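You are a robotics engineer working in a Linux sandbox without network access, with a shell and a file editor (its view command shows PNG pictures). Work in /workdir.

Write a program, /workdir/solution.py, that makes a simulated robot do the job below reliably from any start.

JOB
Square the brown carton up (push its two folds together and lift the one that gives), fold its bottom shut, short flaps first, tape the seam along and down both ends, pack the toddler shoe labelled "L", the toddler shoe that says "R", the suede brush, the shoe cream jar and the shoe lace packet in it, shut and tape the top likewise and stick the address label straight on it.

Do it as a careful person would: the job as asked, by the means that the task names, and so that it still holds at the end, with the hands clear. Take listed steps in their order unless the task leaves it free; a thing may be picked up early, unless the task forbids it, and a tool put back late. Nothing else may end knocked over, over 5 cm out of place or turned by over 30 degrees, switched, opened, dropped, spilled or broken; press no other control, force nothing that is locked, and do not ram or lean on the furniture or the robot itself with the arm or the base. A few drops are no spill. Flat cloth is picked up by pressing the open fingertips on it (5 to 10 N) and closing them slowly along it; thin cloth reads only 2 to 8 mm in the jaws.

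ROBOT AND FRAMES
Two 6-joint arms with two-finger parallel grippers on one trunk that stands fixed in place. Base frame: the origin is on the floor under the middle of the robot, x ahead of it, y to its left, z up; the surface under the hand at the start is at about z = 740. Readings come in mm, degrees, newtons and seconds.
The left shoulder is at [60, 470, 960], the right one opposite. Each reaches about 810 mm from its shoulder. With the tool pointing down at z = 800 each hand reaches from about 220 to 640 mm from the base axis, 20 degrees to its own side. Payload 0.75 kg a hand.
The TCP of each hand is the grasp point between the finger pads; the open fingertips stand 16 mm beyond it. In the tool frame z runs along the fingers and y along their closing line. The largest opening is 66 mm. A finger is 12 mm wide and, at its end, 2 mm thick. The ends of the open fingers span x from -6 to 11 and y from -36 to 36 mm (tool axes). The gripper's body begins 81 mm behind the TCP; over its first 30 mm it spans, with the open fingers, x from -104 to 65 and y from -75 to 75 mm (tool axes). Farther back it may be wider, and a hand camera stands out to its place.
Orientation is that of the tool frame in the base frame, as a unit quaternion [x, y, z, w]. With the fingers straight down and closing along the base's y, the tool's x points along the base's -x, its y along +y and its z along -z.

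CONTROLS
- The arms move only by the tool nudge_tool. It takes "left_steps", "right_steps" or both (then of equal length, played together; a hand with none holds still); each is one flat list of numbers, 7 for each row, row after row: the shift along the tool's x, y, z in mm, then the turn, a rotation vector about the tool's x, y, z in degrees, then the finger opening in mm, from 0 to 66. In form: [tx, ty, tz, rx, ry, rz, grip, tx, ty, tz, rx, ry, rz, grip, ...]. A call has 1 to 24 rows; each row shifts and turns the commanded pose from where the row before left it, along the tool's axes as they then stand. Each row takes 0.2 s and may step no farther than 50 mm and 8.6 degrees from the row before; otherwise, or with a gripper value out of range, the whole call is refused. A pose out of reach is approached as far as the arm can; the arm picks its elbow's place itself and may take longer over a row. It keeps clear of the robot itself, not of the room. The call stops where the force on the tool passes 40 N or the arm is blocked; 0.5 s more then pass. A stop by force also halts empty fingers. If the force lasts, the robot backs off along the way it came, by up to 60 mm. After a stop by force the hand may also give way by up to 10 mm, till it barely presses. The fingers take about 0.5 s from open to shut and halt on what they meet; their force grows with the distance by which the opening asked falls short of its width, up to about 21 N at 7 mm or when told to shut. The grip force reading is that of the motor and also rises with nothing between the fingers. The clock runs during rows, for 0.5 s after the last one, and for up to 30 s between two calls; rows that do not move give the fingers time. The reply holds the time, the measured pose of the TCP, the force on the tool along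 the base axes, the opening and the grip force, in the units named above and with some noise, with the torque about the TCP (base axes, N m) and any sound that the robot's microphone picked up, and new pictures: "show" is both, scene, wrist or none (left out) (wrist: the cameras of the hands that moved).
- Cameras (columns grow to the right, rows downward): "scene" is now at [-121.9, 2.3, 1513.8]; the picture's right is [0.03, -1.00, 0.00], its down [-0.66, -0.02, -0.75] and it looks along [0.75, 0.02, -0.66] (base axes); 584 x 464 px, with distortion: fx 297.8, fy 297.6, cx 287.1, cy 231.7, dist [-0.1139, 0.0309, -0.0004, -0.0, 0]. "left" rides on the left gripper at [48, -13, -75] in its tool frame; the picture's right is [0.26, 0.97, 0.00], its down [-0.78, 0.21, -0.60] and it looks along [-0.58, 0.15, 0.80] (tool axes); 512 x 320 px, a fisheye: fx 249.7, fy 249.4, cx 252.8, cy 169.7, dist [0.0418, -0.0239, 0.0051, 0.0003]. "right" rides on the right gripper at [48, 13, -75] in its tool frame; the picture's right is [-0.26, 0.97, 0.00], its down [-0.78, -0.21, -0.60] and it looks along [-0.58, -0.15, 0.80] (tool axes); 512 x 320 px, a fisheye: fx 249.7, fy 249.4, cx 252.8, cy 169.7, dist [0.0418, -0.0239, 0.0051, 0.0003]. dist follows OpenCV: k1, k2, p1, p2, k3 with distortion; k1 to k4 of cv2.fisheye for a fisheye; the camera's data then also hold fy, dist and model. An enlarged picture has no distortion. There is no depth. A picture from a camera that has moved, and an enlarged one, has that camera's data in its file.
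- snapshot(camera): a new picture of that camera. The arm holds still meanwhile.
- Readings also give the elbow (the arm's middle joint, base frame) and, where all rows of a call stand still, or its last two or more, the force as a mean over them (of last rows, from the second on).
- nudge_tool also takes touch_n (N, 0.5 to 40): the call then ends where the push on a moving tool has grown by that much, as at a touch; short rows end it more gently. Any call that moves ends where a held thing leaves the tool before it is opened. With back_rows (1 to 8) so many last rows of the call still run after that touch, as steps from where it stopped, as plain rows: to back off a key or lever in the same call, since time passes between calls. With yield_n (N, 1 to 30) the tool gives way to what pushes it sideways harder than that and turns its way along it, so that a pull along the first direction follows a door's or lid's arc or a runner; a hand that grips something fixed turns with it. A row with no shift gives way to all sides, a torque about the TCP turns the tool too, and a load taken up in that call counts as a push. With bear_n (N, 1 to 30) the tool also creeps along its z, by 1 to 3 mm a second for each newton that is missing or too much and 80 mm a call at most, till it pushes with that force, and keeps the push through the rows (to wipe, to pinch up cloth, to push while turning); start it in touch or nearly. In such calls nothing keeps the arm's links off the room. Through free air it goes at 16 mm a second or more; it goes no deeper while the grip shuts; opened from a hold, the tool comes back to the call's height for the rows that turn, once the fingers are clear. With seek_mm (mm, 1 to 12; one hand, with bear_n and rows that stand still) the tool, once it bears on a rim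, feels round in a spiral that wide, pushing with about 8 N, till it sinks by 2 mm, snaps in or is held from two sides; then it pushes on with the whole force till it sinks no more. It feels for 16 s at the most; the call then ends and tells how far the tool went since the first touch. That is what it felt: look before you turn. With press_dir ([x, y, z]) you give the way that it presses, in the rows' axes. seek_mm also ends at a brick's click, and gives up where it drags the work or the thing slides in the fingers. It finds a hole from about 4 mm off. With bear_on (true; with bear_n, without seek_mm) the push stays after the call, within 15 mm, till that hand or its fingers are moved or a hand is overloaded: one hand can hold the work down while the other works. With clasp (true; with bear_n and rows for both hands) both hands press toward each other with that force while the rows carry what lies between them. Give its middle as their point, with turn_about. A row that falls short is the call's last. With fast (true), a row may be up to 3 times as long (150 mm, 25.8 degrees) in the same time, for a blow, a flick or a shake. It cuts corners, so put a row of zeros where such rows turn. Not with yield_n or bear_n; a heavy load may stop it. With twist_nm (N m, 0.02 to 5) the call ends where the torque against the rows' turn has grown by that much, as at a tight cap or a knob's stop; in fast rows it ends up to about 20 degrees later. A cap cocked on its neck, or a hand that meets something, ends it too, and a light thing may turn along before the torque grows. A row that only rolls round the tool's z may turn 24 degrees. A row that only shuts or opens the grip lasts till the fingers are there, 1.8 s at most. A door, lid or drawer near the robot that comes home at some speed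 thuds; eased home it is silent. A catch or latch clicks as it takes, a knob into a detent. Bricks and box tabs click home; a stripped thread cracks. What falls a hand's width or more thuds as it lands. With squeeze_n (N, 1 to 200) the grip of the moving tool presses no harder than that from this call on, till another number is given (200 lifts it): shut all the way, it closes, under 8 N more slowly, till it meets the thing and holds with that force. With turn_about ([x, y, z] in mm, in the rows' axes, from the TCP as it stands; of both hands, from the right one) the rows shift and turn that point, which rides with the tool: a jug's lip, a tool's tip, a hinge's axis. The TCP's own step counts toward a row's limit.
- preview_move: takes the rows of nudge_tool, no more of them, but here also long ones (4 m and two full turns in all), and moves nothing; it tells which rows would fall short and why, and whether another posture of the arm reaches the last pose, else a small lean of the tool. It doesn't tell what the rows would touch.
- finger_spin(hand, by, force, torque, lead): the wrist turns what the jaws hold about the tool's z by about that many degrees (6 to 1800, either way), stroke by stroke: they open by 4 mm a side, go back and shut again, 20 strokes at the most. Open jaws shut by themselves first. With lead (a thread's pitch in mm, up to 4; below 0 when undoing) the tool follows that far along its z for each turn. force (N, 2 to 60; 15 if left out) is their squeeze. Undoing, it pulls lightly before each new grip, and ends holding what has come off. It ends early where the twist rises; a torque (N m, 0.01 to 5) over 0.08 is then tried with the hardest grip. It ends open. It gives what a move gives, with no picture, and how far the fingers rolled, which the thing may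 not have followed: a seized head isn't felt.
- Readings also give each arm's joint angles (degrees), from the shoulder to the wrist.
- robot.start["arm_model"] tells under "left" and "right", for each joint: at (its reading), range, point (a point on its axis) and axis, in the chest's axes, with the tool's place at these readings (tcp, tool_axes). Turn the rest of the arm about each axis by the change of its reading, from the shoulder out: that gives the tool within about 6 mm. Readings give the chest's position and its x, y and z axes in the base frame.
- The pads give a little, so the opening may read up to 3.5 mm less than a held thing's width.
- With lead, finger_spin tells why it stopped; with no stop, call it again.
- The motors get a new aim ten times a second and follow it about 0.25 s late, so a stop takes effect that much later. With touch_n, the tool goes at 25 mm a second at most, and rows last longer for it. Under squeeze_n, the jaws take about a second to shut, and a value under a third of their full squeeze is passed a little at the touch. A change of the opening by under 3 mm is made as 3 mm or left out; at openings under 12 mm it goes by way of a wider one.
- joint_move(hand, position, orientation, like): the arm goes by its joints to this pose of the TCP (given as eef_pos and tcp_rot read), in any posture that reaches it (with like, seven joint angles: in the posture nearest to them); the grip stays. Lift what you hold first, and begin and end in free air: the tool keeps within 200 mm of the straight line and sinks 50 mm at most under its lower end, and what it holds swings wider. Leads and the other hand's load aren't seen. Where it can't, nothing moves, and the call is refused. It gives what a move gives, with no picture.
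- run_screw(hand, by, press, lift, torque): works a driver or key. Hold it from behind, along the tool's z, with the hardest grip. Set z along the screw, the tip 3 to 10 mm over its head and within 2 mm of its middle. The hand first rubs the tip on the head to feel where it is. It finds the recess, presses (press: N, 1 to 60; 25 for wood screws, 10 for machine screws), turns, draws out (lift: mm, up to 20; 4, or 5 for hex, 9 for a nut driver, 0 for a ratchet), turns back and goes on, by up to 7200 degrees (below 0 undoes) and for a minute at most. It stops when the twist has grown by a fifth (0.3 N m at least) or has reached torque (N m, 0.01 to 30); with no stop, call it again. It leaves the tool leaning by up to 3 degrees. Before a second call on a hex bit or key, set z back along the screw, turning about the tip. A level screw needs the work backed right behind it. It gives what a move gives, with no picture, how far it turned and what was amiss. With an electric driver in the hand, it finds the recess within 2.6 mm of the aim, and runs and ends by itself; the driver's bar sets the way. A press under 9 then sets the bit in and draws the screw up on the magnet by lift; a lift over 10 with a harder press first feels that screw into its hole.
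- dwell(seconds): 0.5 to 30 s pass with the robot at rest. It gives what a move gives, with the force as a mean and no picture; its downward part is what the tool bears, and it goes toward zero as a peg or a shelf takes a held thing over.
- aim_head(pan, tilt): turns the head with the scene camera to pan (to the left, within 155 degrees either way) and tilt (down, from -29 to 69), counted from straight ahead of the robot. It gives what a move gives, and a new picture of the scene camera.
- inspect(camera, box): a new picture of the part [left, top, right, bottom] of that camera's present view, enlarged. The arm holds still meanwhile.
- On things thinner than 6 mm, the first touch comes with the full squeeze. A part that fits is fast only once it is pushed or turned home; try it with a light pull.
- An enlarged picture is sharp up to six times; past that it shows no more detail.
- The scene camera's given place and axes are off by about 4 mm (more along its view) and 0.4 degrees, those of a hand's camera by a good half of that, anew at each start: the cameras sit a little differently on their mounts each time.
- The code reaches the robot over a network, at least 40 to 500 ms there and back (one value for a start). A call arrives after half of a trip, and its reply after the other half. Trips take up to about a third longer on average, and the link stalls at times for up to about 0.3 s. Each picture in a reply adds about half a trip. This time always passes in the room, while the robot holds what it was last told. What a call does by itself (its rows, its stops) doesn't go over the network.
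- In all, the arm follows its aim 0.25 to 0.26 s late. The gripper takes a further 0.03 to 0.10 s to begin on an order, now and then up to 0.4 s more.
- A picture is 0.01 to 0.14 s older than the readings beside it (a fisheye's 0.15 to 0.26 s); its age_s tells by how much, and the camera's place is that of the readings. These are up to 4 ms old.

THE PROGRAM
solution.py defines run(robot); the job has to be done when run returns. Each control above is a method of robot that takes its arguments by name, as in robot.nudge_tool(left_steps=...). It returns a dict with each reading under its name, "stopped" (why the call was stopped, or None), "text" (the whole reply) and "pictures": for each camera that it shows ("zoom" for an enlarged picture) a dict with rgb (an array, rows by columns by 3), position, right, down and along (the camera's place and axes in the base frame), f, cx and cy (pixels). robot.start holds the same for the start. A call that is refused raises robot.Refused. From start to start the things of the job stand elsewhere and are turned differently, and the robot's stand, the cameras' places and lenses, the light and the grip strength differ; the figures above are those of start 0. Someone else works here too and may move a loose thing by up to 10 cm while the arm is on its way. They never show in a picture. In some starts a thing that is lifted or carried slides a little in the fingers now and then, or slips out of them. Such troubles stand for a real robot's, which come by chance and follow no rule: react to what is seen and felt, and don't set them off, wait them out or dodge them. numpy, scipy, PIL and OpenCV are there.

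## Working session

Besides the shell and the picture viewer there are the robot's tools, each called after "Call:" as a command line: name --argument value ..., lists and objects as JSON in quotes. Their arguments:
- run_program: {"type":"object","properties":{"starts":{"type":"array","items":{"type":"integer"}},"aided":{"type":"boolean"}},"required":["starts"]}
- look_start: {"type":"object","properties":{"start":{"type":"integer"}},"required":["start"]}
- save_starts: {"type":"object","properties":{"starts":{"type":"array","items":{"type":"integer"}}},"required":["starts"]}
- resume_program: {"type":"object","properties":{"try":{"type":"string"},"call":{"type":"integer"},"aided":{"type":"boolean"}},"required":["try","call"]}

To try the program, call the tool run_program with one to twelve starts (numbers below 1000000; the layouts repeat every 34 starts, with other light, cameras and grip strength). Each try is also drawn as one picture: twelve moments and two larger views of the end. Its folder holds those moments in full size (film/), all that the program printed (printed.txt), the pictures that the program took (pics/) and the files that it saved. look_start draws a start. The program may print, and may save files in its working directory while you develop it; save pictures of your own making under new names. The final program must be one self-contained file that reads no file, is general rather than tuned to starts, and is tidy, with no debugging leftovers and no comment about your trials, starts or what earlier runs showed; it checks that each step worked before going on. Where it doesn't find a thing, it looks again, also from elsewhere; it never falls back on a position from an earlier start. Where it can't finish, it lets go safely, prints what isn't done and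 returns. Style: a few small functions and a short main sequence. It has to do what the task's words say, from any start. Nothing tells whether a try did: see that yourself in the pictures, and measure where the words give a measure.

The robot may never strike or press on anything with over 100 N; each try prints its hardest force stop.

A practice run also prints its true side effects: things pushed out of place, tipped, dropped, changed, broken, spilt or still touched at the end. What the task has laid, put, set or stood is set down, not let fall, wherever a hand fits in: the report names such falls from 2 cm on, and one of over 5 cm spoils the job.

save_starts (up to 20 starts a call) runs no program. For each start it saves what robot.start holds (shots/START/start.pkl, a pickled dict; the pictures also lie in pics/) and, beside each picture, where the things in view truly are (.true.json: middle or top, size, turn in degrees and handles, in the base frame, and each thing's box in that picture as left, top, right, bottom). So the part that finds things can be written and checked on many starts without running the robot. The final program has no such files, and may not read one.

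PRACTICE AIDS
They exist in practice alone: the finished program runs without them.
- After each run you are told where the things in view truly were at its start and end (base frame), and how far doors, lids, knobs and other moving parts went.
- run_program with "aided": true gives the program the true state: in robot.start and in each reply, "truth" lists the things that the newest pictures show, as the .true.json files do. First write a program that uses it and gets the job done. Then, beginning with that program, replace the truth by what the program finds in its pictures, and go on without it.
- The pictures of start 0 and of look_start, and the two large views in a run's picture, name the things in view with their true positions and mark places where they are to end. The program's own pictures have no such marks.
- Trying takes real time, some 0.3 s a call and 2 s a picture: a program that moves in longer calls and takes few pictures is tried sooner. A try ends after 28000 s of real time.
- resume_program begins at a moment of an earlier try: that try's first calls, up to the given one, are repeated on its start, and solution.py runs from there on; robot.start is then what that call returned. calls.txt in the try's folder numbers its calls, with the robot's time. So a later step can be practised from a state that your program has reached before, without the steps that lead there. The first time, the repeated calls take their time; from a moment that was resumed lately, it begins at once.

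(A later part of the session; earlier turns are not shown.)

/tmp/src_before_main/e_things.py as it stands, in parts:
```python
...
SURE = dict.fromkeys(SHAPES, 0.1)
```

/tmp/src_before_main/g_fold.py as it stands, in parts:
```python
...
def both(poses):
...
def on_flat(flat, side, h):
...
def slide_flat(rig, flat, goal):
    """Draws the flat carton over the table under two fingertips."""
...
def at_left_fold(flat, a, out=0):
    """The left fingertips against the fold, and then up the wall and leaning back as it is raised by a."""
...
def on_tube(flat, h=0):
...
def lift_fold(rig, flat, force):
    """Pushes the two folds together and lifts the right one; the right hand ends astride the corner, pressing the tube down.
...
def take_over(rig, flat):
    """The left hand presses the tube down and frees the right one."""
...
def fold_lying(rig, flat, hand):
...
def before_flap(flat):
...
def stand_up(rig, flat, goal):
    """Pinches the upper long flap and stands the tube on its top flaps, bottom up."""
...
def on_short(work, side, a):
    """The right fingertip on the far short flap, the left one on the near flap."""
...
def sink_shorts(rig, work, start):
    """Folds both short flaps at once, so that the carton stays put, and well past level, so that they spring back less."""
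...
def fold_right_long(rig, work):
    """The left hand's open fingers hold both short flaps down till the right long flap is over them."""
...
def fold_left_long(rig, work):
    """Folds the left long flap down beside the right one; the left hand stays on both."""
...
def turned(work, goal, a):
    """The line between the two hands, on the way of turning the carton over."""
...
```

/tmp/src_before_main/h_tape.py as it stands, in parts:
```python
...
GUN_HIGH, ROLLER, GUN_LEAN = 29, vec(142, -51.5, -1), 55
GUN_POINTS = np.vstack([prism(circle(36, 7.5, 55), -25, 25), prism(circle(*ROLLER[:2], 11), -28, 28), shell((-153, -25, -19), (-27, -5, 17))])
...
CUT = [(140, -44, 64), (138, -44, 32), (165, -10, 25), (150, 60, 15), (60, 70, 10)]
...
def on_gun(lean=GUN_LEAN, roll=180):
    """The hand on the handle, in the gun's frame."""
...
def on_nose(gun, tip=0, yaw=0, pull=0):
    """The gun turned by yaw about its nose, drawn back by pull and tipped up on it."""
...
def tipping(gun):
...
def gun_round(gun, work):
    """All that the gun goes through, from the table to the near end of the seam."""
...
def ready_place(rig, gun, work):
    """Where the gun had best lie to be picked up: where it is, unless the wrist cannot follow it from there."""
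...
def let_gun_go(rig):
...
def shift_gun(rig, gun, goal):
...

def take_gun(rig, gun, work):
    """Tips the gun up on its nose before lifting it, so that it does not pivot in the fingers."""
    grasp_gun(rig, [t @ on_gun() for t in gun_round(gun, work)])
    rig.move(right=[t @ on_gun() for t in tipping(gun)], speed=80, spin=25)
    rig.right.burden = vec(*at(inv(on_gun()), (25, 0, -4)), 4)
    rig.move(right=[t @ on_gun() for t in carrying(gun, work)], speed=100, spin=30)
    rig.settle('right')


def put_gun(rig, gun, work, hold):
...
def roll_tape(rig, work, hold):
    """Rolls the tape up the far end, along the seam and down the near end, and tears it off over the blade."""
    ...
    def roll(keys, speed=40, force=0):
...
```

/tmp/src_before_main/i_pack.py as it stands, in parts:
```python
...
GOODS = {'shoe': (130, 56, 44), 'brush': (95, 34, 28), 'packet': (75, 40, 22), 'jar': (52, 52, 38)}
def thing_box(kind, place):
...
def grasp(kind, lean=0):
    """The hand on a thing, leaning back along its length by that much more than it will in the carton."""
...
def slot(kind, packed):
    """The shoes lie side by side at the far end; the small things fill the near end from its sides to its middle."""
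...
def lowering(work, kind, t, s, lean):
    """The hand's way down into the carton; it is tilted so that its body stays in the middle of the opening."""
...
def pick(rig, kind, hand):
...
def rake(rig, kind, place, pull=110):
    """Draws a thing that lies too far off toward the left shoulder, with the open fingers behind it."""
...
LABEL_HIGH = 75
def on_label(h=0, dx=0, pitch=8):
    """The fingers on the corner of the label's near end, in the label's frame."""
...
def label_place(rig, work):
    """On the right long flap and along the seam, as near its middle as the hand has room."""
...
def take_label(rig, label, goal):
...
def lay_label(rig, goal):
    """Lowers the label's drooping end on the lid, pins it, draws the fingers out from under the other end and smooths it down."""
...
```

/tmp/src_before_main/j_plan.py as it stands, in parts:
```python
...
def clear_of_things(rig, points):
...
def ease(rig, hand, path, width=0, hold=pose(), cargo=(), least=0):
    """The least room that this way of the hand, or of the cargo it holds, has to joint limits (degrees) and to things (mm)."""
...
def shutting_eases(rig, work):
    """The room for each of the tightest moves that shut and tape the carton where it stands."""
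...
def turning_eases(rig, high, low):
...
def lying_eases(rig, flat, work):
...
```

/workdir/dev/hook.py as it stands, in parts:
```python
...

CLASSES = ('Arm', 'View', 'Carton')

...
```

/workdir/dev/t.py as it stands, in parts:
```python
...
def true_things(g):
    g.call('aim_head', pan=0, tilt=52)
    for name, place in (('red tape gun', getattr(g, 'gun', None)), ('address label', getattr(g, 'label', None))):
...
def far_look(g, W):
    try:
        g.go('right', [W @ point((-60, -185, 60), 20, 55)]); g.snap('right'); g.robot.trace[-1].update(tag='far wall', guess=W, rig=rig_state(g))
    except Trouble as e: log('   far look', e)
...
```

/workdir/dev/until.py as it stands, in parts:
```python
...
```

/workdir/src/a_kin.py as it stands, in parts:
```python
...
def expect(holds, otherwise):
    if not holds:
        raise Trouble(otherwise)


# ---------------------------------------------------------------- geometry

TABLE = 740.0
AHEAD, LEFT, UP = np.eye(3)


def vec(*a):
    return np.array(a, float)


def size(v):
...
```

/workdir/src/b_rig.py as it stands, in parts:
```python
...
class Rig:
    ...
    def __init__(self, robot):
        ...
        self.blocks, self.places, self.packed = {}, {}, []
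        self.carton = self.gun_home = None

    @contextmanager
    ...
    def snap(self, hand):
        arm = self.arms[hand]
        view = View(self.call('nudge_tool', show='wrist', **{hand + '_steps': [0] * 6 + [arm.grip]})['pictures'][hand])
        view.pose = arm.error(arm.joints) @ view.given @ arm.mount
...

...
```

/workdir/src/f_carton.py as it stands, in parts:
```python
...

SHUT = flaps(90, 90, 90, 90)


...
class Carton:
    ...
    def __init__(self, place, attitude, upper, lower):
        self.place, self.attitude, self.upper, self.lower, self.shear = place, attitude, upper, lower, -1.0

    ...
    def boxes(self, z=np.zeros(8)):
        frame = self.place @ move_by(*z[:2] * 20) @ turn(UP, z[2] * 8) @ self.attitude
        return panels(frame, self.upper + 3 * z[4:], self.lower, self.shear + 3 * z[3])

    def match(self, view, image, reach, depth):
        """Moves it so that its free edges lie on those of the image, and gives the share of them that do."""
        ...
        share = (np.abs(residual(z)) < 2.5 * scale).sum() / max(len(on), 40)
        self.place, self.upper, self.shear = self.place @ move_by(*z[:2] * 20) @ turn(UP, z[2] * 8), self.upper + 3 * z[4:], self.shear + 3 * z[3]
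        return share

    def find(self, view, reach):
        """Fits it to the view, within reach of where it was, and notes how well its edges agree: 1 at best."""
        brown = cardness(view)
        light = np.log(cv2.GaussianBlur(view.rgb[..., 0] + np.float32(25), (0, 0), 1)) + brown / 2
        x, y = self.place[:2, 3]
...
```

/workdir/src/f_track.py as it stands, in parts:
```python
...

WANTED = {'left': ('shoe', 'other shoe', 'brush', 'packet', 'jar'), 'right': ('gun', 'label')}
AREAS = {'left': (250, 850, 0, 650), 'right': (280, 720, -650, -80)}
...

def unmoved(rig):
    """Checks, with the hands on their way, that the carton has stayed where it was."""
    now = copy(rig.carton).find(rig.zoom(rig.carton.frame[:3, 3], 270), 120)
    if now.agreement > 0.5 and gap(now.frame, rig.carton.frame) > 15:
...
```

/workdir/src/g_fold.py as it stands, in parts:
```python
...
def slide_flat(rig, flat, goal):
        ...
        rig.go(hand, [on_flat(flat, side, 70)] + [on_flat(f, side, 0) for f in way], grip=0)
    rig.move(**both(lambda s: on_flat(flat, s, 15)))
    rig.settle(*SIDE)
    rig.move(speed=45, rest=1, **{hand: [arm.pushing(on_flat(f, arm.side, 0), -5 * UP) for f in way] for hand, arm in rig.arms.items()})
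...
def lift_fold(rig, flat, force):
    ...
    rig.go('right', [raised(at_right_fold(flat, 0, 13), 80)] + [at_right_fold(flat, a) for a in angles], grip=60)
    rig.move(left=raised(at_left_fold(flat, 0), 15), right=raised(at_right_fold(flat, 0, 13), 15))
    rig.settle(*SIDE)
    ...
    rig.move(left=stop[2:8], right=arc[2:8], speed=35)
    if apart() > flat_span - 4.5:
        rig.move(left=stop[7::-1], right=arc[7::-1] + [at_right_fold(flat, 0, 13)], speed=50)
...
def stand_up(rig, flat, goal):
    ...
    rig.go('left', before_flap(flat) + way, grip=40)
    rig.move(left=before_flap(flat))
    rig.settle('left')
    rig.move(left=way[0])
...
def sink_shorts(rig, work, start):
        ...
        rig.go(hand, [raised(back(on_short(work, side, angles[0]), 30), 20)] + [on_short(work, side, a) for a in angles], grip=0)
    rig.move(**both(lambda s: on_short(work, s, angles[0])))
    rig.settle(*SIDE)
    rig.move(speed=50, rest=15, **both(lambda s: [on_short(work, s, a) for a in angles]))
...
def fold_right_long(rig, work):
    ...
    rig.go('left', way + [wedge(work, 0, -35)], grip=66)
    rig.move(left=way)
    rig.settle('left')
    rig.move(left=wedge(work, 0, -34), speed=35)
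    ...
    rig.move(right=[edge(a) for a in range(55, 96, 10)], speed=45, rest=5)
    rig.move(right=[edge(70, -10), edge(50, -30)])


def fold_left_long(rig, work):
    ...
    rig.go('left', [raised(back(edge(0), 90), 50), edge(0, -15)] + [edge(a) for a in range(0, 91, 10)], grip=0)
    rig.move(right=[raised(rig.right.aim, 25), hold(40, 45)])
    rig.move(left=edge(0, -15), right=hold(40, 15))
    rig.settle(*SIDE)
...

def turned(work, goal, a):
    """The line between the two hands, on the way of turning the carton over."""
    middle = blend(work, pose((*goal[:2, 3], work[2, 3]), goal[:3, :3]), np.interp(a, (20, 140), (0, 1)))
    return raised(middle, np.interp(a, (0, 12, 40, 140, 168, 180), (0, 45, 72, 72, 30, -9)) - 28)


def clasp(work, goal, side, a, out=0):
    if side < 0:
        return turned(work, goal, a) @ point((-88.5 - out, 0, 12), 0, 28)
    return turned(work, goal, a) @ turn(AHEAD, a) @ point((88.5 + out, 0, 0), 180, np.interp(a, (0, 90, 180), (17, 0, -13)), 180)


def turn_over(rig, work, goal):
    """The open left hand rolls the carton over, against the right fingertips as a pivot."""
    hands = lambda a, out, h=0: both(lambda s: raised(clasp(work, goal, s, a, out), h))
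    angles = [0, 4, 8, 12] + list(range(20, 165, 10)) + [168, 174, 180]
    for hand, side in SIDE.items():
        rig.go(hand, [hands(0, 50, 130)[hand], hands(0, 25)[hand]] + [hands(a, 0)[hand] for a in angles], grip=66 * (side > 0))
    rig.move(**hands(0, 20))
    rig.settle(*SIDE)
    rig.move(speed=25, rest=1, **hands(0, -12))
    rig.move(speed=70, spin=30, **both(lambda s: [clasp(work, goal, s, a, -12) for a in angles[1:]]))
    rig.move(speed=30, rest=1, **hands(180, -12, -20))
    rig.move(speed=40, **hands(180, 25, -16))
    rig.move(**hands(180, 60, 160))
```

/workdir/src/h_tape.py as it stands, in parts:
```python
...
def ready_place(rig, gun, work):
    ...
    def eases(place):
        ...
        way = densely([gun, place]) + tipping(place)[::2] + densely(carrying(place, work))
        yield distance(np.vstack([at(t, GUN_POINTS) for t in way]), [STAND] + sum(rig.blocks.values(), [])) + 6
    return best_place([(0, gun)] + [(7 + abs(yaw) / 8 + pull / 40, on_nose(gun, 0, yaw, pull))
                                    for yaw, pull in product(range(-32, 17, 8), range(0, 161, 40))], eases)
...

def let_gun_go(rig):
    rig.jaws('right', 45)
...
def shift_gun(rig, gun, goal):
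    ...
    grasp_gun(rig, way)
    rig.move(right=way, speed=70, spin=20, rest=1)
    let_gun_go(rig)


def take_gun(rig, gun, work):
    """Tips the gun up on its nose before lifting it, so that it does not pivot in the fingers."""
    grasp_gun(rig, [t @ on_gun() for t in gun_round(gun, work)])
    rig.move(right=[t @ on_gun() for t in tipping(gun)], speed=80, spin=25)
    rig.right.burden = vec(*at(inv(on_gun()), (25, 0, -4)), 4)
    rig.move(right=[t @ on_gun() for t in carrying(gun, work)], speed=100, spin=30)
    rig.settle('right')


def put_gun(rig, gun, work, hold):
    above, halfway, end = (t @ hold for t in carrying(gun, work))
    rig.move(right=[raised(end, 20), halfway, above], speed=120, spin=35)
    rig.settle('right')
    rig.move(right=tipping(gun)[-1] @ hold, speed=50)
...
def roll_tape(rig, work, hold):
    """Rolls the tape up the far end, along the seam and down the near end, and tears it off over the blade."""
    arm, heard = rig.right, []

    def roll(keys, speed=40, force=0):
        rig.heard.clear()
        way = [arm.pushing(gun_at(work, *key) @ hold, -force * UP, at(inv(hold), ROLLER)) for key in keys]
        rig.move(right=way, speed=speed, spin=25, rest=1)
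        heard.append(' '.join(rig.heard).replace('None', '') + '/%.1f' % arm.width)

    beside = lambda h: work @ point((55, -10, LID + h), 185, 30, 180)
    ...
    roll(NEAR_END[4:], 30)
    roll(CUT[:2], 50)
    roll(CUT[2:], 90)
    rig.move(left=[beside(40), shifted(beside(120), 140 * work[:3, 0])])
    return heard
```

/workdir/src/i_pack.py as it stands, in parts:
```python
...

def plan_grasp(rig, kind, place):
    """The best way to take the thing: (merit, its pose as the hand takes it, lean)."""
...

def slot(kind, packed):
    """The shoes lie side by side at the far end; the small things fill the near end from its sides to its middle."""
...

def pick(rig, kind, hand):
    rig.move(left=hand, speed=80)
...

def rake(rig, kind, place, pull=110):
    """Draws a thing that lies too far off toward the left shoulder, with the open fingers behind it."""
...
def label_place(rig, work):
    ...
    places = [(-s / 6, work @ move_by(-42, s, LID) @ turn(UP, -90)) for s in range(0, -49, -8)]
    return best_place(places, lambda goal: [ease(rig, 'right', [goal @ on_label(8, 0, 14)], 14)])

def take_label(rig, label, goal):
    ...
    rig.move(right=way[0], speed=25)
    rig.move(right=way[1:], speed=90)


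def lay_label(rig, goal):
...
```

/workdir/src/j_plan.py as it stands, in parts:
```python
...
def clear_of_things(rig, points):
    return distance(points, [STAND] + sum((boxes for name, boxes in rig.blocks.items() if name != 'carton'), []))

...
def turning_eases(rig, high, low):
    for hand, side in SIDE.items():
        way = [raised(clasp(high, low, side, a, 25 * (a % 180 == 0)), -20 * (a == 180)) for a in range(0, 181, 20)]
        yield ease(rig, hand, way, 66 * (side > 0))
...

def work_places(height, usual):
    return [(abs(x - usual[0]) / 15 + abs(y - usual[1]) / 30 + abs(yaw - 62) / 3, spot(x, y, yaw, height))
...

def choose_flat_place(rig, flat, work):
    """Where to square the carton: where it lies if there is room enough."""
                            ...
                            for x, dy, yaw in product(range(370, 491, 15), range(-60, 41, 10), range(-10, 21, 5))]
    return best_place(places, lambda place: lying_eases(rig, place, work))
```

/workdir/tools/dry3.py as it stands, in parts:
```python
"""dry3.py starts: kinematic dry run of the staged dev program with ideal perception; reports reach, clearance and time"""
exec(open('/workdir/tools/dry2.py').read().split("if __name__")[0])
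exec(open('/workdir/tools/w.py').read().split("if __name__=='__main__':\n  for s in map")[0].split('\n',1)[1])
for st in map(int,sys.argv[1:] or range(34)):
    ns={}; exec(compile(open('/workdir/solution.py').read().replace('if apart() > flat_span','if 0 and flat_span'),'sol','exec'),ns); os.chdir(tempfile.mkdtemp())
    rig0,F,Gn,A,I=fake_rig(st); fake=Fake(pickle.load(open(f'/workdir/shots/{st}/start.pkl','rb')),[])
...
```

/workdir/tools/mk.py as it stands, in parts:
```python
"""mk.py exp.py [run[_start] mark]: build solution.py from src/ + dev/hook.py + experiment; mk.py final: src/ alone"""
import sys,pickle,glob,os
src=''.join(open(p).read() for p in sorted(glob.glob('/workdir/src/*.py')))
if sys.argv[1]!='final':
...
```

```bash
cd /workdir && cat > tools/ed.py <<'E'
def sub(p,a,b,n=1):
    s=open(p).read(); assert a in s,(p,a); open(p,'w').write(s.replace(a,b) if n==0 else s.replace(a,b,n))
def between(p,a,b,new):
    s=open(p).read(); i=s.index(a); j=s.index(b,i) if b else len(s); open(p,'w').write(s[:i]+new+s[j:])
E
python3 - <<'E'
exec(open('tools/ed.py').read())
sub('src/b_rig.py',"        self.carton = self.gun_home = None\n","        self.carton = self.leaflet = self.work = self.gun_home = self.holder = None\n        self.fails = 0\n")
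sub('src/a_kin.py','''        raise Trouble(otherwise)
''','''        raise Trouble(otherwise)


@contextmanager
def or_else(undo):
    """Undoes a step that meets trouble, as far as that can be done."""
    try:
        yield
    except Trouble:
        with suppress(Trouble):
            undo()
        raise
''')
# carton: nominal flap angles stay
p='src/f_carton.py'
sub(p,"self.place, self.attitude, self.upper, self.lower, self.shear = place, attitude, upper, lower, -1.0","self.place, self.attitude, self.upper, self.lower = place, attitude, upper, lower\n        self.shear, self.bend = -1.0, np.zeros(4)")
sub(p,"self.upper + 3 * z[4:], self.lower, self.shear + 3 * z[3])\n\n    def match","self.upper + self.bend + 3 * z[4:], self.lower, self.shear + 3 * z[3])\n\n    def match")
sub(p,"        self.place, self.upper, self.shear = self.place @ move_by(*z[:2] * 20) @ turn(UP, z[2] * 8), self.upper + 3 * z[4:], self.shear + 3 * z[3]\n",
"        self.place = self.place @ move_by(*z[:2] * 20) @ turn(UP, z[2] * 8)\n        self.shear, self.bend = self.shear + 3 * z[3], self.bend + 3 * z[4:]\n")
sub(p,"        brown = cardness(view)\n","        brown, self.bend = cardness(view), np.zeros(4)\n")
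# folding
p='src/g_fold.py'
sub(p,"    rig.move(**both(lambda s: on_flat(flat, s, 15)))\n","    unmoved(rig)\n    rig.move(**both(lambda s: on_flat(flat, s, 15)))\n")
sub(p,"    rig.move(left=raised(at_left_fold(flat, 0), 15), right","    unmoved(rig)\n    rig.move(left=raised(at_left_fold(flat, 0), 15), right")
sub(p,"    rig.move(left=before_flap(flat))\n","    unmoved(rig)\n    rig.move(left=before_flap(flat))\n")
sub(p,"    rig.move(**both(lambda s: on_short(work, s, angles[0])))\n","    unmoved(rig)\n    rig.move(**both(lambda s: on_short(work, s, angles[0])))\n")
sub(p,"    rig.move(left=way)\n","    unmoved(rig)\n    rig.move(left=way)\n")
sub(p,"    rig.move(right=[edge(70, -10), edge(50, -30)])\n","    rig.move(right=[edge(70, -10), edge(50, -30), edge(50, -55)])\n")
sub(p,"    rig.move(right=[raised(rig.right.aim, 25), hold(40, 45)])\n","    rig.go('right', [hold(40, 45), hold(90, -10)], grip=0)\n    unmoved(rig)\n")
between(p,"def turned(work, goal, a):",None,'''def turned(work, goal, a):
    """The line between the two hands, on the way of turning the carton over."""
    middle = blend(work, pose((*goal[:2, 3], work[2, 3]), goal[:3, :3]), np.interp(a, (20, 140), (0, 1)))
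    return raised(middle, np.interp(a, (0, 12, 40, 140, 168, 180), (0, 45, 72, 72, 30, -9)) - 28)


def clasp(line, side, a=0, out=0):
    """A hand against a long wall, the left one rolled by a."""
    if side < 0:
        return line @ point((-88.5 - out, 0, 12), 0, 28)
    return line @ turn(AHEAD, a) @ point((88.5 + out, 0, 0), 180, np.interp(a, (0, 90, 180), (17, 0, -13)), 180)


def carry(rig, way):
    """Clasps the carton between the open left hand and the right fingertips, and takes it along the way: (line, roll)."""
    hands = lambda n, out, h=0: both(lambda s: raised(clasp(way[n][0], s, way[n][1], out), h))
    for hand, side in SIDE.items():
        path = [hands(0, 50, 130)[hand], hands(0, 25)[hand]] + [clasp(line, side, a) for line, a in way]
        rig.go(hand, path, grip=66 * (side > 0))
    unmoved(rig)
    rig.move(**hands(0, 20))
    rig.settle(*SIDE)
    rig.move(speed=25, rest=1, **hands(0, -12))
    rig.move(speed=70, spin=30, **both(lambda s: [clasp(line, s, a, -12) for line, a in way[1:-1]]))
    rig.move(speed=30, rest=1, **hands(-1, -12))
    rig.move(speed=40, **hands(-1, 25, 4))
    rig.move(**hands(-1, 60, 180))


def turning(work, goal):
    """The left hand rolls the carton over, against the right fingertips as a pivot."""
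    way = [(turned(work, goal, a), a) for a in (0, 4, 8, 12, *range(20, 165, 10), 168, 174, 180)]
    return way + [(raised(way[-1][0], -20), 180)]


def moving(work, goal):
    way = [raised(t, 16) for t in densely([work, goal], 2 + int(gap(work, goal) / 25))]
    return [(raised(t, -5), 0) for t in [work] + way + [raised(goal, -6)]]
''')
p='src/j_plan.py'
sub(p,"return distance(points, [STAND] + sum((boxes for name, boxes in rig.blocks.items() if name != 'carton'), []))","return distance(points, sum(rig.blocks.values(), [STAND]))")
sub(p,"raised(clasp(high, low, side, a, 25 * (a % 180 == 0)), -20 * (a == 180))","raised(clasp(turned(high, low, a), side, a, 25 * (a % 180 == 0)), -20 * (a == 180))")
between(p,"def work_places(","def choose_flat_place",'''def choose_work_place(rig, height, usual, eases):
    places = [(abs(x - usual[0]) / 15 + abs(y - usual[1]) / 30 + abs(yaw - 62) / 3, spot(x, y, yaw, height))
              for x, y, yaw in product(range(345, 416, 10), range(-55, 126, 15), range(46, 71, 4))]
    with rig.without('carton'):
        return best_place(places, eases)


''')
sub(p,"    return best_place(places, lambda place: lying_eases(rig, place, work))","    with rig.without('carton'):\n        return best_place(places, lambda place: lying_eases(rig, place, work))")
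# gun
p='src/h_tape.py'
sub(p,"        yield distance(np.vstack([at(t, GUN_POINTS) for t in way]), [STAND] + sum(rig.blocks.values(), [])) + 6\n","        yield clear_of_things(rig, np.vstack([at(t, GUN_POINTS) for t in way])) + 6\n")
between(p,"    return best_place([(0, gun)] + [(7","def let_gun_go",'''    others = [(7 + abs(yaw) / 8 + pull / 40, on_nose(gun, 0, yaw, pull)) for yaw, pull in product(range(-32, 17, 8), range(0, 161, 40))]
    with rig.without('gun'):
        return best_place([(0, gun)] + others, eases)


def look_at_gun(rig):
    if 'gun' not in rig.places:
        look_round(rig, 'right')
    rig.go('right', [viewpoint(-1, raised(rig.places['gun'], GUN_HIGH)[:3, 3], 240)])
    gun = raised(look_closely(rig, 'right', 'gun'), GUN_HIGH)
    rig.gun_home = gun if rig.gun_home is None else rig.gun_home
    return gun


def grasp_gun(rig, way):
    """Takes the handle in a posture that suits the hand's whole way."""
    rig.go('right', [back(way[0], 90)] + way, grip=50)
    peek(rig, 'right', 'before gun')
    rig.move(right=back(way[0], 52))
    rig.settle('right')
    rig.move(right=way[0], speed=60)
    rig.settle('right')
    expect(17 < rig.jaws('right', 0) < 27, 'the handle of the tape gun is not in the fingers')


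''')
sub(p,'''    rig.move(right=way, speed=70, spin=20, rest=1)
    let_gun_go(rig)
''','''    rig.move(right=way, speed=70, spin=20, rest=1)
    let_gun_go(rig)
    note(rig, 'gun', raised(goal, -GUN_HIGH))
    return look_at_gun(rig)
''')
sub(p,"    rig.move(right=[t @ on_gun() for t in tipping(gun)], speed=80, spin=25)\n","    peek(rig, 'right', 'gun grasped')\n    rig.move(right=[t @ on_gun() for t in tipping(gun)], speed=80, spin=25)\n")
sub(p,"speed=100, spin=30)\n    rig.settle('right')\n","speed=100, spin=30)\n    rig.settle('right')\n    peek(rig, 'right', 'gun lifted')\n")
sub(p,"    rig.move(right=[raised(end, 20), halfway, above], speed=120, spin=35)\n",
"    clear = raised(rig.right.aim, max(0, 60 + LID + work[2, 3] - at(rig.right.aim @ inv(hold), ROLLER)[2]))\n    rig.move(right=[clear, raised(end, 20), halfway, above], speed=120, spin=35)\n")
sub(p,"    arm, heard = rig.right, []\n","    arm = rig.right\n")
sub(p,"        rig.heard.clear()\n","")
sub(p,"        heard.append(' '.join(rig.heard).replace('None', '') + '/%.1f' % arm.width)\n","")
sub(p,"    roll(CUT[:2], 50)\n","    rig.heard = ''\n    roll(CUT[:2], 50)\n")
sub(p,"    return heard\n","    peek(rig, 'right', 'gun used')\n")
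# packing
p='src/i_pack.py'
between(p,"def plan_grasp","def slot",'''def nearing(kind, place, lean):
    """The hand's way to a thing, from where its camera sees it well."""
    hand = place @ grasp(kind, lean)
    return [peering(1, raised(place, 20)[:3, 3], 165, hand), raised(hand, 45), hand]


def plan_grasp(rig, name):
    """The best way to take the thing: (merit, its pose as the hand takes it, lean)."""
    kind, place = kind_of(name), rig.places[name]
    merit = lambda way: min(ease(rig, 'left', nearing(kind, *way), 66, least=-6), 14) - abs(way[1]) * 0.4
    turns = range(0, 360, 20) if kind == 'jar' else (0, 180)
    with rig.without(name):
        way = max(((place @ turn(UP, a), lean) for a in turns for lean in range(-15, 16, 5)), key=merit)
        return merit(way), *way


''')
between(p,"def pick(","def rake(",'''def pick(rig, name, place, lean):
    """Takes the thing as it lies at a last close look, and gives the hand's pose there."""
    kind = kind_of(name)
    rig.go('left', densely(nearing(kind, place, lean)), grip=66)
    seen = look_closely(rig, 'left', name)
    turned_by = wrap(yaw_of(seen) - yaw_of(place), 180) * (kind != 'jar')
    expect(abs(turned_by) < 20, f'the {kind} has been turned')
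    hand = spot(*seen[:2, 3], yaw_of(place) + turned_by) @ grasp(kind, lean)
    rig.move(left=raised(hand, 55))
    rig.settle('left')
    rig.move(left=hand, speed=80)
    rig.settle('left')
    expect(holds(rig.jaws('left', 0), kind), f'the {kind} is not in the fingers')
    note(rig, name)
    rig.left.cargo = at(inv(grasp(kind, lean)), corners([thing_box(kind, pose())], 40))
    return hand


def holds(width, kind):
    return GOODS[kind][1] * 0.55 < width < GOODS[kind][1] + 6


def set_down(rig, kind, way):
    """Follows the way with a thing in the fingers, lets it go at the end and comes back."""
    rig.go('left', densely(way))
    for t in way[1:-1]:
        rig.move(left=t, speed=100)
        rig.settle('left')
    rig.move(left=way[-1], speed=40, rest=1)
    expect(holds(rig.left.width, kind), f'the {kind} has slipped out of the fingers')
    rig.jaws('left', min(rig.left.width + 12, 66))
    rig.left.cargo = np.zeros((0, 3))
    rig.move(left=way[-3::-1], speed=120)


''')
sub(p,"    return best_place(places, lambda goal: [ease(rig, 'right', [goal @ on_label(8, 0, 14)], 14)])","    with rig.without('carton'):\n        return best_place(places, lambda goal: [ease(rig, 'right', [goal @ on_label(8, 0, 14)], 14)])")
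sub(p,"    rig.move(right=way[1:], speed=90)\n","    rig.move(right=way[1:], speed=90)\n    peek(rig, 'right', 'label held')\n")
E
cat > src/k_main.py <<'E'


# ---------------------------------------------------------------- the steps of the job

def survey(rig):
    """Learns how far arms and cameras are off, and finds what is on the table."""
    rig.blocks['unseen'] = [box(pose(), (200, -700, 700), (900, 700, 815)), box(pose(), (620, -450, 700), (900, 450, 1040))]
    rig.park(*SIDE)
    rig.overview = View(rig.call('aim_head', pan=0, tilt=52)['pictures']['scene'])
    note_carton(rig, Flat(spot(420, 105, 0)).find(rig.overview, 225))
    note_carton(rig, Flat(survey_flat(rig, look_at_carton(rig).place)))
    unmoved(rig)
    rig.overview.hide(corners(rig.carton.boxes()))
    rig.leaflet = find_placard(rig.overview)
    rig.blocks['leaflet'] = [box(rig.leaflet @ turn(LEFT, 26), (0, -225, -60), (150, 225, 320))]
    for hand in SIDE:
        look_round(rig, hand)
    del rig.blocks['unseen']


def square_up(rig):
    """Draws the flat carton to where there is room for it, and opens it into a tube."""
    rig.work = choose_work_place(rig, ON_FLAPS, (375, -10), lambda work: shutting_eases(rig, work))
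    goal = choose_flat_place(rig, rig.carton.place, rig.work)
    if goal is not rig.carton.place:
        slide_flat(rig, rig.carton.place, goal)
        expect(gap(look_at_carton(rig).place, goal) < 25, 'the flat carton has not followed the fingers')
    lift_fold(rig, rig.carton.place, 20 + 4 * rig.fails)
    rig.holder = 'right'
    note_carton(rig, Carton(rig.carton.place, LYING, flaps(), flaps()))


def true_up(rig):
    """The hand that holds the tube down leans it till its walls stand square."""
    for _ in range(3):
        if abs(look_at_carton(rig, 40).shear) < 1.3:
            break
        lean = -170 * sin(rig.carton.shear) * rig.carton.place[:3, 1]
        rig.move(speed=25, rest=2, **{rig.holder: shifted(rig.arms[rig.holder].aim, lean)})
    return rig.carton.place


def start_near_short(rig):
    fold_lying(rig, true_up(rig), 'left')
    confirm_flaps(rig, flaps(near=50), 'the short flap has sprung open')


def start_far_short(rig):
    if rig.holder == 'right':
        take_over(rig, rig.carton.place)
        rig.holder = 'left'
    flat = true_up(rig)
    fold_lying(rig, flat, 'right')
    confirm_flaps(rig, flaps(near=50, far=50), 'the short flap has sprung open')
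    rig.move(left=[on_tube(flat, 50), shifted(on_tube(flat, 70), flat[:3, :3] @ (-80, 160, 0))])
    rig.holder = None


def stand_bottom_up(rig):
    stand_up(rig, look_at_carton(rig).place, rig.work)
    standing = Carton(raised(rig.work, -ON_FLAPS), move_by(z=ON_FLAPS), rig.carton.upper, flaps())
    confirm(rig, standing, 'the carton does not stand')


def in_reach(rig):
    """The carton's frame; if it has strayed from the work place, it is first carried back."""
    off = inv(rig.work) @ rig.carton.frame
    if size(off[:2, 3]) > 35 or abs(yaw_of(off)) > 9:
        carry(rig, moving(rig.carton.frame, rig.work))
        rig.carton.place = rig.work @ inv(rig.carton.attitude)
        look_at_carton(rig)
    return rig.carton.frame


def fold_shorts(rig):
    sink_shorts(rig, in_reach(rig), min(rig.carton.upper[1], 50))
    confirm_flaps(rig, flaps(near=68, far=75), 'the short flaps have sprung open')


def fold_first_long(rig):
    fold_right_long(rig, in_reach(rig))
    confirm_flaps(rig, flaps(48, 88, 0, 86), 'the long flap has sprung open')


def seal(rig):
    """Folds the last flap and tapes the seam while the left hand holds it shut."""
    fold_left_long(rig, in_reach(rig))
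    confirm_flaps(rig, SHUT, 'the long flaps are not down')
    rig.carton.upper, work, hold = flaps(47, 85, 47, 85), rig.carton.frame, on_gun(GUN_LEAN - 1.2)
    gun = look_at_gun(rig)
    ready = ready_place(rig, gun, work)
    if ready is not gun:
        gun = shift_gun(rig, gun, ready)
    with or_else(lambda: put_gun(rig, gun, work, hold)):
        take_gun(rig, gun, work)
        roll_tape(rig, work, hold)
    put_gun(rig, gun, work, hold)
    rig.park('right')
    confirm_flaps(rig, SHUT, 'the tape does not hold the flaps')
    check_tape(rig)


def check_tape(rig):
    with suppress(Trouble):
        rig.go('right', [rig.carton.frame @ point((-60, -185, 60), 20, 55)])
        peek(rig, 'right', 'far wall')


def turn_over(rig):
    high = in_reach(rig)
    low = choose_work_place(rig, UPRIGHT, high[:2, 3], lambda work: turning_eases(rig, high, work))
    carry(rig, turning(high, low))
    confirm(rig, Carton(raised(low, -UPRIGHT), move_by(z=UPRIGHT), flaps(), SHUT), 'the carton has not turned over')
    rig.work = low
    rig.park('right')


def choose_thing(rig):
    """The next thing to pack and how to take it; one that lies too far off is raked in first."""
    for _ in range(6):
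        rig.park('left')
        look_round(rig, 'left')
        plans = {name: plan_grasp(rig, name) for name in WANTED['left'] if name not in rig.packed}
        name = max(plans, key=lambda name: min(plans[name][0], 4))
        if plans[name][0] >= 0:
            return name, *plans[name][1:]
        name = min(plans, key=lambda name: size(rig.places[name][:3, 3] - shoulder(1)))
        rake(rig, kind_of(name), rig.places[name])
        note(rig, name)
    raise Trouble('none of the things can be taken')


def pack_one(rig):
    name, place, lean = choose_thing(rig)
    look_at_carton(rig)
    kind, work = kind_of(name), in_reach(rig)
    hand = pick(rig, name, place, lean)
    with or_else(lambda: holds(rig.left.width, kind) and set_down(rig, kind, [raised(hand, h) for h in (90, 25, 0)])):
        rig.move(left=raised(hand, 70))
        set_down(rig, kind, lowering(work, kind, *slot(kind, list(map(kind_of, rig.packed))), lean))
    rig.packed.append(name)


def stick_label(rig):
    goal = label_place(rig, rig.carton.frame)
    look_round(rig, 'right')
    rig.go('right', [viewpoint(-1, raised(rig.places['label'], LABEL_HIGH)[:3, 3], 190)])
    take_label(rig, raised(look_closely(rig, 'right', 'label'), LABEL_HIGH), goal)
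    lay_label(rig, goal)
    rig.park(*SIDE)
    view, (x, y, z) = rig.zoom(goal[:3, 3], 150), goal[:3, 3]
    view.pose = spot(x, y, 0, LABEL_HIGH) @ inv(goal) @ view.pose
    sure, label = find(view, 'label', (x - 60, x + 60, y - 60, y + 60))[0]
    expect(sure > SURE['label'] and abs(yaw_of(label)) < 8, 'the label is not straight on the lid')


def gun_back_home(rig):
    astray = lambda gun: gap(gun, rig.gun_home) > 25 or size(twist(gun, rig.gun_home)) > 15
    gun = look_at_gun(rig)
    if astray(gun):
        expect(not astray(shift_gun(rig, gun, rig.gun_home)), 'the tape gun has not followed the hand')


def withdraw(rig):
    """Lets go and takes the hands clear, but for one that holds the carton."""
    for hand, arm in rig.arms.items():
        if hand != rig.holder:
            arm.burden, arm.cargo = np.zeros(4), np.zeros((0, 3))
            with suppress(Trouble):
                if arm.grip == 0 and arm.width > 1:
                    rig.jaws(hand, min(arm.width + 20, 66))
                if arm.tcp[2, 3] < 1020:
                    rig.move(speed=90, **{hand: back(arm.aim, 45)})
                    rig.move(**{hand: raised(arm.aim, 80)})
            with suppress(Trouble):
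                rig.park(hand)


def attempt(rig, what, step):
    """Tries a step up to four times, each time from a fresh look; says whether it has worked."""
    for rig.fails in range(4):
        try:
            if rig.fails and step is not survey:
                look_at_carton(rig)
            step(rig)
            return True
        except Trouble as trouble:
            print(f'Trouble while trying to {what}: {trouble}')
            withdraw(rig)
    return False


def shutting(end):
    return [(f'fold the short flaps of the {end}', fold_shorts), (f'fold a long flap of the {end}', fold_first_long),
            (f'shut and tape the {end}', seal)]


JOB = [('look the table over', survey), ('square the carton up', square_up),
       ('start one short flap', start_near_short), ('start the other short flap', start_far_short),
       ('stand the carton bottom up', stand_bottom_up), *shutting('bottom'), ('turn the carton over', turn_over),
       *[(f'pack the {nth} thing', pack_one) for nth in ('first', 'second', 'third', 'fourth', 'fifth')],
       *shutting('top'), ('stick the label on', stick_label), ('put the tape gun back', gun_back_home)]


def run(robot):
    rig = Rig(robot)
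    for n, (what, step) in enumerate(JOB):
        if not attempt(rig, what, step):
            print('Not done:', '; '.join(what for what, _ in JOB[n:]))
            break
    rig.holder = None
    withdraw(rig)
E
cat tools/dry2.py; sed -n 1,25p tools/w.py
```

```text
"""dry2.py start: run solution.py on a purely kinematic robot"""
import sys,os,runpy,tempfile,copy
exec(open('/workdir/tools/u.py').read())
class Fake:
    class Refused(Exception): pass
    def __init__(s,start,truth):
        s.start=start; s.r=copy.deepcopy({k:v for k,v in start.items() if k!='pictures'}); s.pics=start['pictures']; s.r['truth']=truth; s.start['truth']=truth
        s.T={h:pose(start[h+'_eef_pos'],Rotation.from_quat(start[h+'_tcp_rot']).as_matrix()) for h in SIDE}
    def set(s,h,T,near=None):
        near=np.delete(s.r[h+'_joint angles'] if near is None else near,2)
        qs=postures(SIDE[h],T); s.T[h]=T
        if not qs: print('UNREACHABLE',h,T[:3,3]); return
        q=nearest(qs,near)
        if np.abs(q-near).max()>25: print('JUMP',h,near,q)
        s.r[h+'_joint angles']=list(np.insert(q,2,0)); s.r[h+'_eef_pos']=list(T[:3,3]); s.r[h+'_tcp_rot']=list(Rotation.from_matrix(T[:3,:3]).as_quat())
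    def out(s,**k):
        s.r['stopped']=None; s.r['text']=''
        return dict(s.r,pictures=dict(s.pics,zoom=s.pics['scene']))
    def nudge_tool(s,**k):
        R={h:np.reshape(k.get(h+'_steps',[]),(-1,7)) for h in SIDE}
        for i in range(max(map(len,R.values()))):
            for h in SIDE:
                if len(R[h]):
                    r=R[h][i]; assert size(r[:3])<=50 and size(r[3:6])<=8.6,('ROW',h,r)
                    s.set(h,s.T[h]@pose(r[:3],from_rotvec(r[3:6]))); s.r[h+'_gripper_width']=r[6]
            s.r['time_s']+=.2; s.each()
        s.r['time_s']+=.5
        return s.out()
    def each(s): pass
    def joint_move(s,hand,position,orientation,like):
        s.set(hand,pose(position,Rotation.from_quat(orientation).as_matrix()),like); s.r['time_s']+=3; return s.out()
    def __getattr__(s,n): return lambda **k: s.out()
if __name__=='__main__':
  for st in sys.argv[1:]:
    ns=runpy.run_path('/workdir/solution.py')
    os.chdir(tempfile.mkdtemp())
    ns['run'](Fake(pickle.load(open(f'/workdir/shots/{st}/start.pkl','rb')),list(things(st).values())))
    print(open('log.txt').read())
exec(open('/workdir/tools/u.py').read())
NAMES={'shoe':'toddler shoe','shoe2':'toddler shoe2','brush':'suede brush','jar':'shoe cream jar','packet':'shoe lace packet'}
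def layout(s):
    T=things(s)
    for d in glob.glob(f'/workdir/runs/*_start{s}/truth.pkl'):
        for t in pickle.load(open(d,'rb'))+[t for e in trace(os.path.dirname(d))[:60] for t in e['r'].get('truth',[])]: T.setdefault(t['name'],t)
    P=lambda n,a=0: spot(*T[n]['centre'][:2],T[n]['yaw']+a)
    if 'brown carton' in T: F=P('brown carton',90)
    elif 'brown carton left wall' in T: F=spot(T['brown carton left wall']['centre'][0],T['brown carton left wall']['centre'][1]-35,0)
    else: F=spot(*T['brown carton back wall']['centre'][:2],0)@move_by(y=170)
    G=P('red tape gun') if 'red tape gun' in T else spot(F[0,3]+14,F[1,3]-398,5)
    A=P('address label',90) if 'address label' in T else F@move_by(70,-550)
    return F,G,A,{k:P(n) for k,n in NAMES.items() if n in T}
def fake_rig(s):
    F,G,A,I=layout(s); rig=object.__new__(Rig)
    rig.blocks={k:[thing_box(k.strip('2'),p)] for k,p in I.items()}
    rig.blocks['gun']=gun_boxes(raised(G,29))
    rig.blocks['feeder']=[box(A,(-57,-45,0),(90,45,78))]
    rig.blocks['placard']=[box(spot(min(790,max(620,F[0,3]+300)),F[1,3]-85,0),(10,-215,0),(140,215,300))]
    return rig,F,G,A,I
if __name__=='__main__':
  for s in map(int,sys.argv[1:] or range(34)):
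    rig,F,G,A,I=fake_rig(s); t0=time.time()
    W=choose_work_place(rig); t1=time.time(); F2=choose_flat_place(rig,F,W); f=lambda t:'(%d %d %d)'%(t[0,3],t[1,3],round(yaw_of(t)))
    print(s,f(F),'->',f(F2) if F2 is not F else '=',*[int(e) for e in lying_eases(rig,F2,W)],'| W',f(W),*[int(e) for e in standing_eases(rig,W)],'| %.0f %.0f s'%(t1-t0,time.time()-t1))
```

```bash
cd /workdir && python3 - <<'E'
exec(open('tools/ed.py').read())
p='src/k_main.py'
sub(p,"""    rig.carton.upper, work, hold = flaps(47, 85, 47, 85), rig.carton.frame, on_gun(GUN_LEAN - 1.2)
""","""    rig.carton.upper, work, hold = LOOSE, rig.carton.frame, on_gun(GUN_LEAN - 1.2)
""")
sub(p,"""    with or_else(lambda: put_gun(rig, gun, work, hold)):
        take_gun(rig, gun, work)
""","""    grasp_gun(rig, [t @ on_gun() for t in gun_round(gun, work)])
    with or_else(lambda: rig.right.width > 15 and put_gun(rig, gun, work, hold)):
        lift_gun(rig, gun, work)
""")
sub('src/f_carton.py',"SHUT = flaps(90, 90, 90, 90)\n","SHUT, LOOSE = flaps(90, 90, 90, 90), flaps(47, 85, 47, 85)\n")
p='src/h_tape.py'
sub(p,"def take_gun(","def lift_gun(")
sub(p,"    grasp_gun(rig, [t @ on_gun() for t in gun_round(gun, work)])\n","")
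s=open('dev/hook.py').read()
s=s.replace("CLASSES = ('Arm', 'View', 'Carton')","CLASSES = ('Arm', 'View', 'Carton', 'Flat')")
s=s.replace("def run(robot):\n    global G","real_run = globals().get('run')\n\n\ndef run(robot):\n    global G")
open('dev/hook.py','w').write(s)
E
cat > dev/u.py <<'E'
# ---- the real job, with marks and errors against the truth
NAMES = {'shoe': 'toddler shoe', 'brush': 'suede brush', 'jar': 'shoe cream jar', 'packet': 'shoe lace packet', 'gun': 'red tape gun', 'label': 'address label'}
def fp(t): return '(%d %d %d)' % (t[0, 3], t[1, 3], round(yaw_of(t)))
def rig_state(g): return (g.head_mount, {h: (a.zero, a.shift, a.mount, a.joints, a.width) for h, a in g.arms.items()})
def caller(n=1): return [f.name for f in traceback.extract_stack()[:-1] if not f.name.startswith(('dev_', '<', 'run')) and f.name != 'attempt'][-n - 2:]
def dev_tagger(f):
    def dev_f(self, *a):
        v = f(self, *a); e = self.robot.trace[-1]
        e.update(tag=e['at'][-2], rig=rig_state(self), carton=self.carton and (type(self.carton).__name__, dict(self.carton.__dict__)), places=dict(self.places), step=STEP[0], tcp={h: a.tcp for h, a in self.arms.items()})
        return v
    return dev_f
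Rig.zoom, Rig.snap = dev_tagger(Rig.zoom), dev_tagger(Rig.snap)
STEP = ['']
def peek(g, hand, tag):
    if tag in PEEKS:
        g.snap(hand); g.robot.trace[-1].update(tag=tag, guess=g.carton.frame)
    if tag == 'gun used': log('   heard', g.heard, 'w', g.right.width)
def fresh(): return G.robot.reply.get('truth') or []
def dev_find(f):
    def dev_g(self, view, reach):
        was = self.place; f(self, view, reach); T = {t['name'][13:]: t for t in fresh() if t['name'].startswith('brown carton')}; err = ''
        if '' in T:
            t = T['']; P = spot(*t['centre'][:2], yaw_of(self.place) + wrap(t['yaw'] + 90 - yaw_of(self.place), 180))
            P = P @ move_by(86.7) if type(self) is Carton and self.attitude[2, 2] > .5 else P
            d = inv(P) @ self.place; err = np.r_[d[:2, 3], yaw_of(d)]
        odd = self.agreement < (.6 if type(self) is Carton else .5) or len(err) and max(abs(err) / (6, 6, 2)) > 1 or gap(was, self.place) > 12
        log('  !f' if odd else '   f', caller(0)[-2:], 'a %.2f' % self.agreement, fp(self.place), 'moved %d' % gap(was, self.place), 'err', err, *((self.upper.astype(int), 'sh %.1f' % self.shear) if type(self) is Carton else ()))
        return self
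    return dev_g
Carton.find, Flat.find = dev_find(Carton.find), dev_find(Flat.find)
def dev_note(f):
    def dev_g(rig, name, place=None):
        was = rig.places.get(name); f(rig, name, place); k = kind_of(name)
        ts = [spot(*t['centre'][:2], t['yaw'] + 90 * (k == 'label')) for t in fresh() if t['name'] == NAMES[k]]
        if place is not None:
            d = inv(min(ts, key=lambda t: gap(t, place))) @ place if ts else None
            err = '' if d is None else np.r_[d[:2, 3], wrap(yaw_of(d), 180) * (k != 'jar')]
            odd = len(err) and max(abs(err) / (7, 7, 6)) > 1 or was is not None and gap(was, place) > 15
            log('  !n' if odd else '   n', caller(0)[-1:], name, fp(place), 'moved %d' % gap(was, place) if was is not None else 'new', 'err', err)
    return dev_g
note = dev_note(note)
def dev_logged(f):
    def dev_g(rig, *a):
        log('   >', f.__name__, *[fp(x) if isinstance(x, np.ndarray) else x for x in a if not isinstance(x, list)]); return f(rig, *a)
    return dev_g
rake, slide_flat, shift_gun, pick, carry = map(dev_logged, (rake, slide_flat, shift_gun, pick, carry))
def print(*a): log('  !!', *a)
MARKS = 'survey square near far stand shorts1 long1 tape1 flip pack1 pack2 pack3 pack4 pack5 shorts2 long2 tape2 label home'.split()
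def dev_main(g):
    for n in range(MARKS.index(FROM) + 1 if FROM else 0, MARKS.index(UNTIL) + 1):
        STEP[0] = MARKS[n]
        if not attempt(g, *JOB[n]): log('GAVE UP', MARKS[n]); break
        if MARKS[n] in ('square', 'far', 'stand', 'tape1', 'flip', 'tape2'): flaps_log(MARKS[n])
        if MARKS[n] == 'pack5': log('   in box', [(t['name'][-5:], *at(inv(g.carton.frame), t['centre']).round().astype(int).tolist(), t['tilt']) for t in g.call('aim_head', pan=0, tilt=52).get('truth', []) if t['name'] in list(NAMES.values())[:4]])
        mark(MARKS[n])
    if UNTIL == 'home' or MARKS[n] != UNTIL: g.holder = None; withdraw(g)
PEEKS = ('before gun', 'gun grasped', 'gun lifted', 'gun used', 'far wall', 'label held')
E
echo "UNTIL = 'home'" > dev/until.py
cat > tools/dry4.py <<'E'
"""dry4.py starts: kinematic dry run of src/ with ideal perception; reports reach, clearance and time"""
exec(open('/workdir/tools/dry2.py').read().split("if __name__")[0])
exec(open('/workdir/tools/w.py').read().split("def fake_rig")[0].split('\n',1)[1])
import traceback
SRC=''.join(open(p).read() for p in sorted(glob.glob('/workdir/src/*.py'))).replace('if apart() > flat_span','if 0 and flat_span')
for st in map(int,sys.argv[1:] or range(34)):
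    ns={}; exec(compile(SRC,'sol','exec'),ns); t0=time.time()
    F,Gn,A,I=layout(st); fake=Fake(pickle.load(open(f'/workdir/shots/{st}/start.pkl','rb')),[])
    true={{'shoe2':'other shoe'}.get(k,k):p for k,p in I.items()}; true.update(gun=Gn,label=A); worst={}; L=[]; R=[]
    ns['WANTED']={h:[n for n in v if n in true] for h,v in ns['WANTED'].items()}
    ns['JOB']=[j for j in ns['JOB'] if 'fifth' not in j[0] or len(true)==7]
    def look_round(g,hand):
        R[:]=[g]
        for n in ns['WANTED'][hand]:
            if n not in g.packed: ns['note'](g,n,true[n])
    def look_closely(g,hand,n): ns['note'](g,n,true[n]); return true[n]
    def found(self,v,reach):
        self.agreement,self.shear=1,0
        if type(self).__name__=='Flat': self.place=true.get('flat',F)
        return self
    def rake(g,kind,place,r=ns['rake']):
        r(g,kind,place); d=place[:3,3]-shoulder(1); d[2]=0; n=min(true,key=lambda n:gap(true[n],place)); true[n]=shifted(place,-d/size(d)*85); L.append('rake '+kind)
    def shift_gun(g,a,b,r=ns['shift_gun']): true['gun']=raised(b,-29); L.append('shift'); return r(g,a,b)
    def slide_flat(g,a,b,r=ns['slide_flat']): r(g,a,b); true['flat']=b; L.append('slide')
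    def expect(h,o):
        if 'fingers' not in o and 'label' not in o and not h: raise ns['Trouble'](o)
    ns['Carton'].find=ns['Flat'].find=found
    ns.update(shift_gun=shift_gun,slide_flat=slide_flat,look_round=look_round,look_closely=look_closely,survey_flat=lambda g,f:F,find_placard=lambda v:spot(min(790,max(620,F[0,3]+300)),F[1,3]-85,0),peek=lambda *a:0,
              expect=expect,rake=rake,print=lambda *a:L.append('\n   '+' '.join(a)),find=lambda *a:[(1,pose())],check_tape=lambda g:0,check_label=lambda *a:0,gun_hold=lambda *a:ns['on_gun']())
    def each():
        fr=[f.name for f in traceback.extract_stack() if f.filename=='sol']; where=[n for n in fr if n not in ('run','attempt','move','call','f','settle','jaws','roll','snap')][-1:]
        for h,side in SIDE.items():
            q=np.delete(fake.r[h+'_joint angles'],2); w=fake.r[h+'_gripper_width']; P=at(fake.T[h],hand_points(float(round(w)))); o='left' if side<0 else 'right'
            m={'q3':q[2]-42,'lim':joint_room(q)-3,'stand':distance(P,[STAND])-3,'arm':distance(P,arm_boxes(-side,np.delete(fake.r[o+'_joint angles'],2),fake.r[o+'_gripper_width'])[2:])-3}
            for k,v in m.items():
                key=(*where,h[0],k)
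                if v<worst.get(key,0): worst[key]=v
    fake.each=each
    ns['run'](fake)
    print(st,*['%s:%d'%('/'.join(k),v) for k,v in worst.items()],'t%d cpu%d'%(fake.r['time_s'],time.time()-t0),*[l[:150] for l in L],flush=True)
E
timeout 550 python3 tools/dry4.py 0 6 12
```

```text
Traceback (most recent call last):
  File "/workdir/tools/dry4.py", line 8, in <module>
    F,Gn,A,I=layout(st); fake=Fake(pickle.load(open(f'/workdir/shots/{st}/start.pkl','rb')),[])
                              ~~~~^^^^^^^^^^^^^^^^^^^^^^^^^^^^^^^^^^^^^^^^^^^^^^^^^^^^^^^^^^^^^
  File "<string>", line 7, in __init__
AttributeError: 'function' object has no attribute 'deepcopy'
```

```bash
cd /workdir && sed -i 's/import sys,os,runpy,tempfile,copy/import sys,os,runpy,tempfile\nfrom copy import deepcopy/; s/copy.deepcopy/deepcopy/' tools/dry2.py && timeout 550 python3 tools/dry4.py 0 6 12
```

```text
0 fold_right_long/l/q3:-2 fold_right_long/r/arm:-3 fold_right_long/l/arm:-9 put_gun/r/q3:-5 set_down/l/q3:0 t492 cpu8 
   Trouble while trying to pack the fifth thing: the jar is out of reach 
   Trouble while trying to pack the fifth thing: the jar is out of reach 
   Trouble while trying to pack the fifth thing: the jar is out of reach 
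   Trouble while trying to pack the fifth thing: the jar is out of reach 
   Not done: pack the fifth thing; fold the short flaps of the top; fold a long flap of the top; shut and tape the top; stick the label on; put the t
6 fold_lying/l/stand:-2 fold_lying/r/stand:-2 fold_right_long/l/q3:-4 fold_right_long/l/arm:-7 fold_right_long/r/arm:-3 t482 cpu13 slide shift 
   Trouble while trying to pack the fourth thing: the brush is out of reach 
   Trouble while trying to pack the fourth thing: the brush is out of reach 
   Trouble while trying to pack the fourth thing: the brush is out of reach 
   Trouble while trying to pack the fourth thing: the brush is out of reach 
   Not done: pack the fourth thing; pack the fifth thing; fold the short flaps of the top; fold a long flap of the top; shut and tape the top; stick 
12 fold_right_long/l/q3:-2 fold_right_long/r/arm:-3 fold_right_long/l/arm:-9 put_gun/r/q3:-5 set_down/l/q3:0 lay_label/r/stand:-2 t739 cpu13 slide
```

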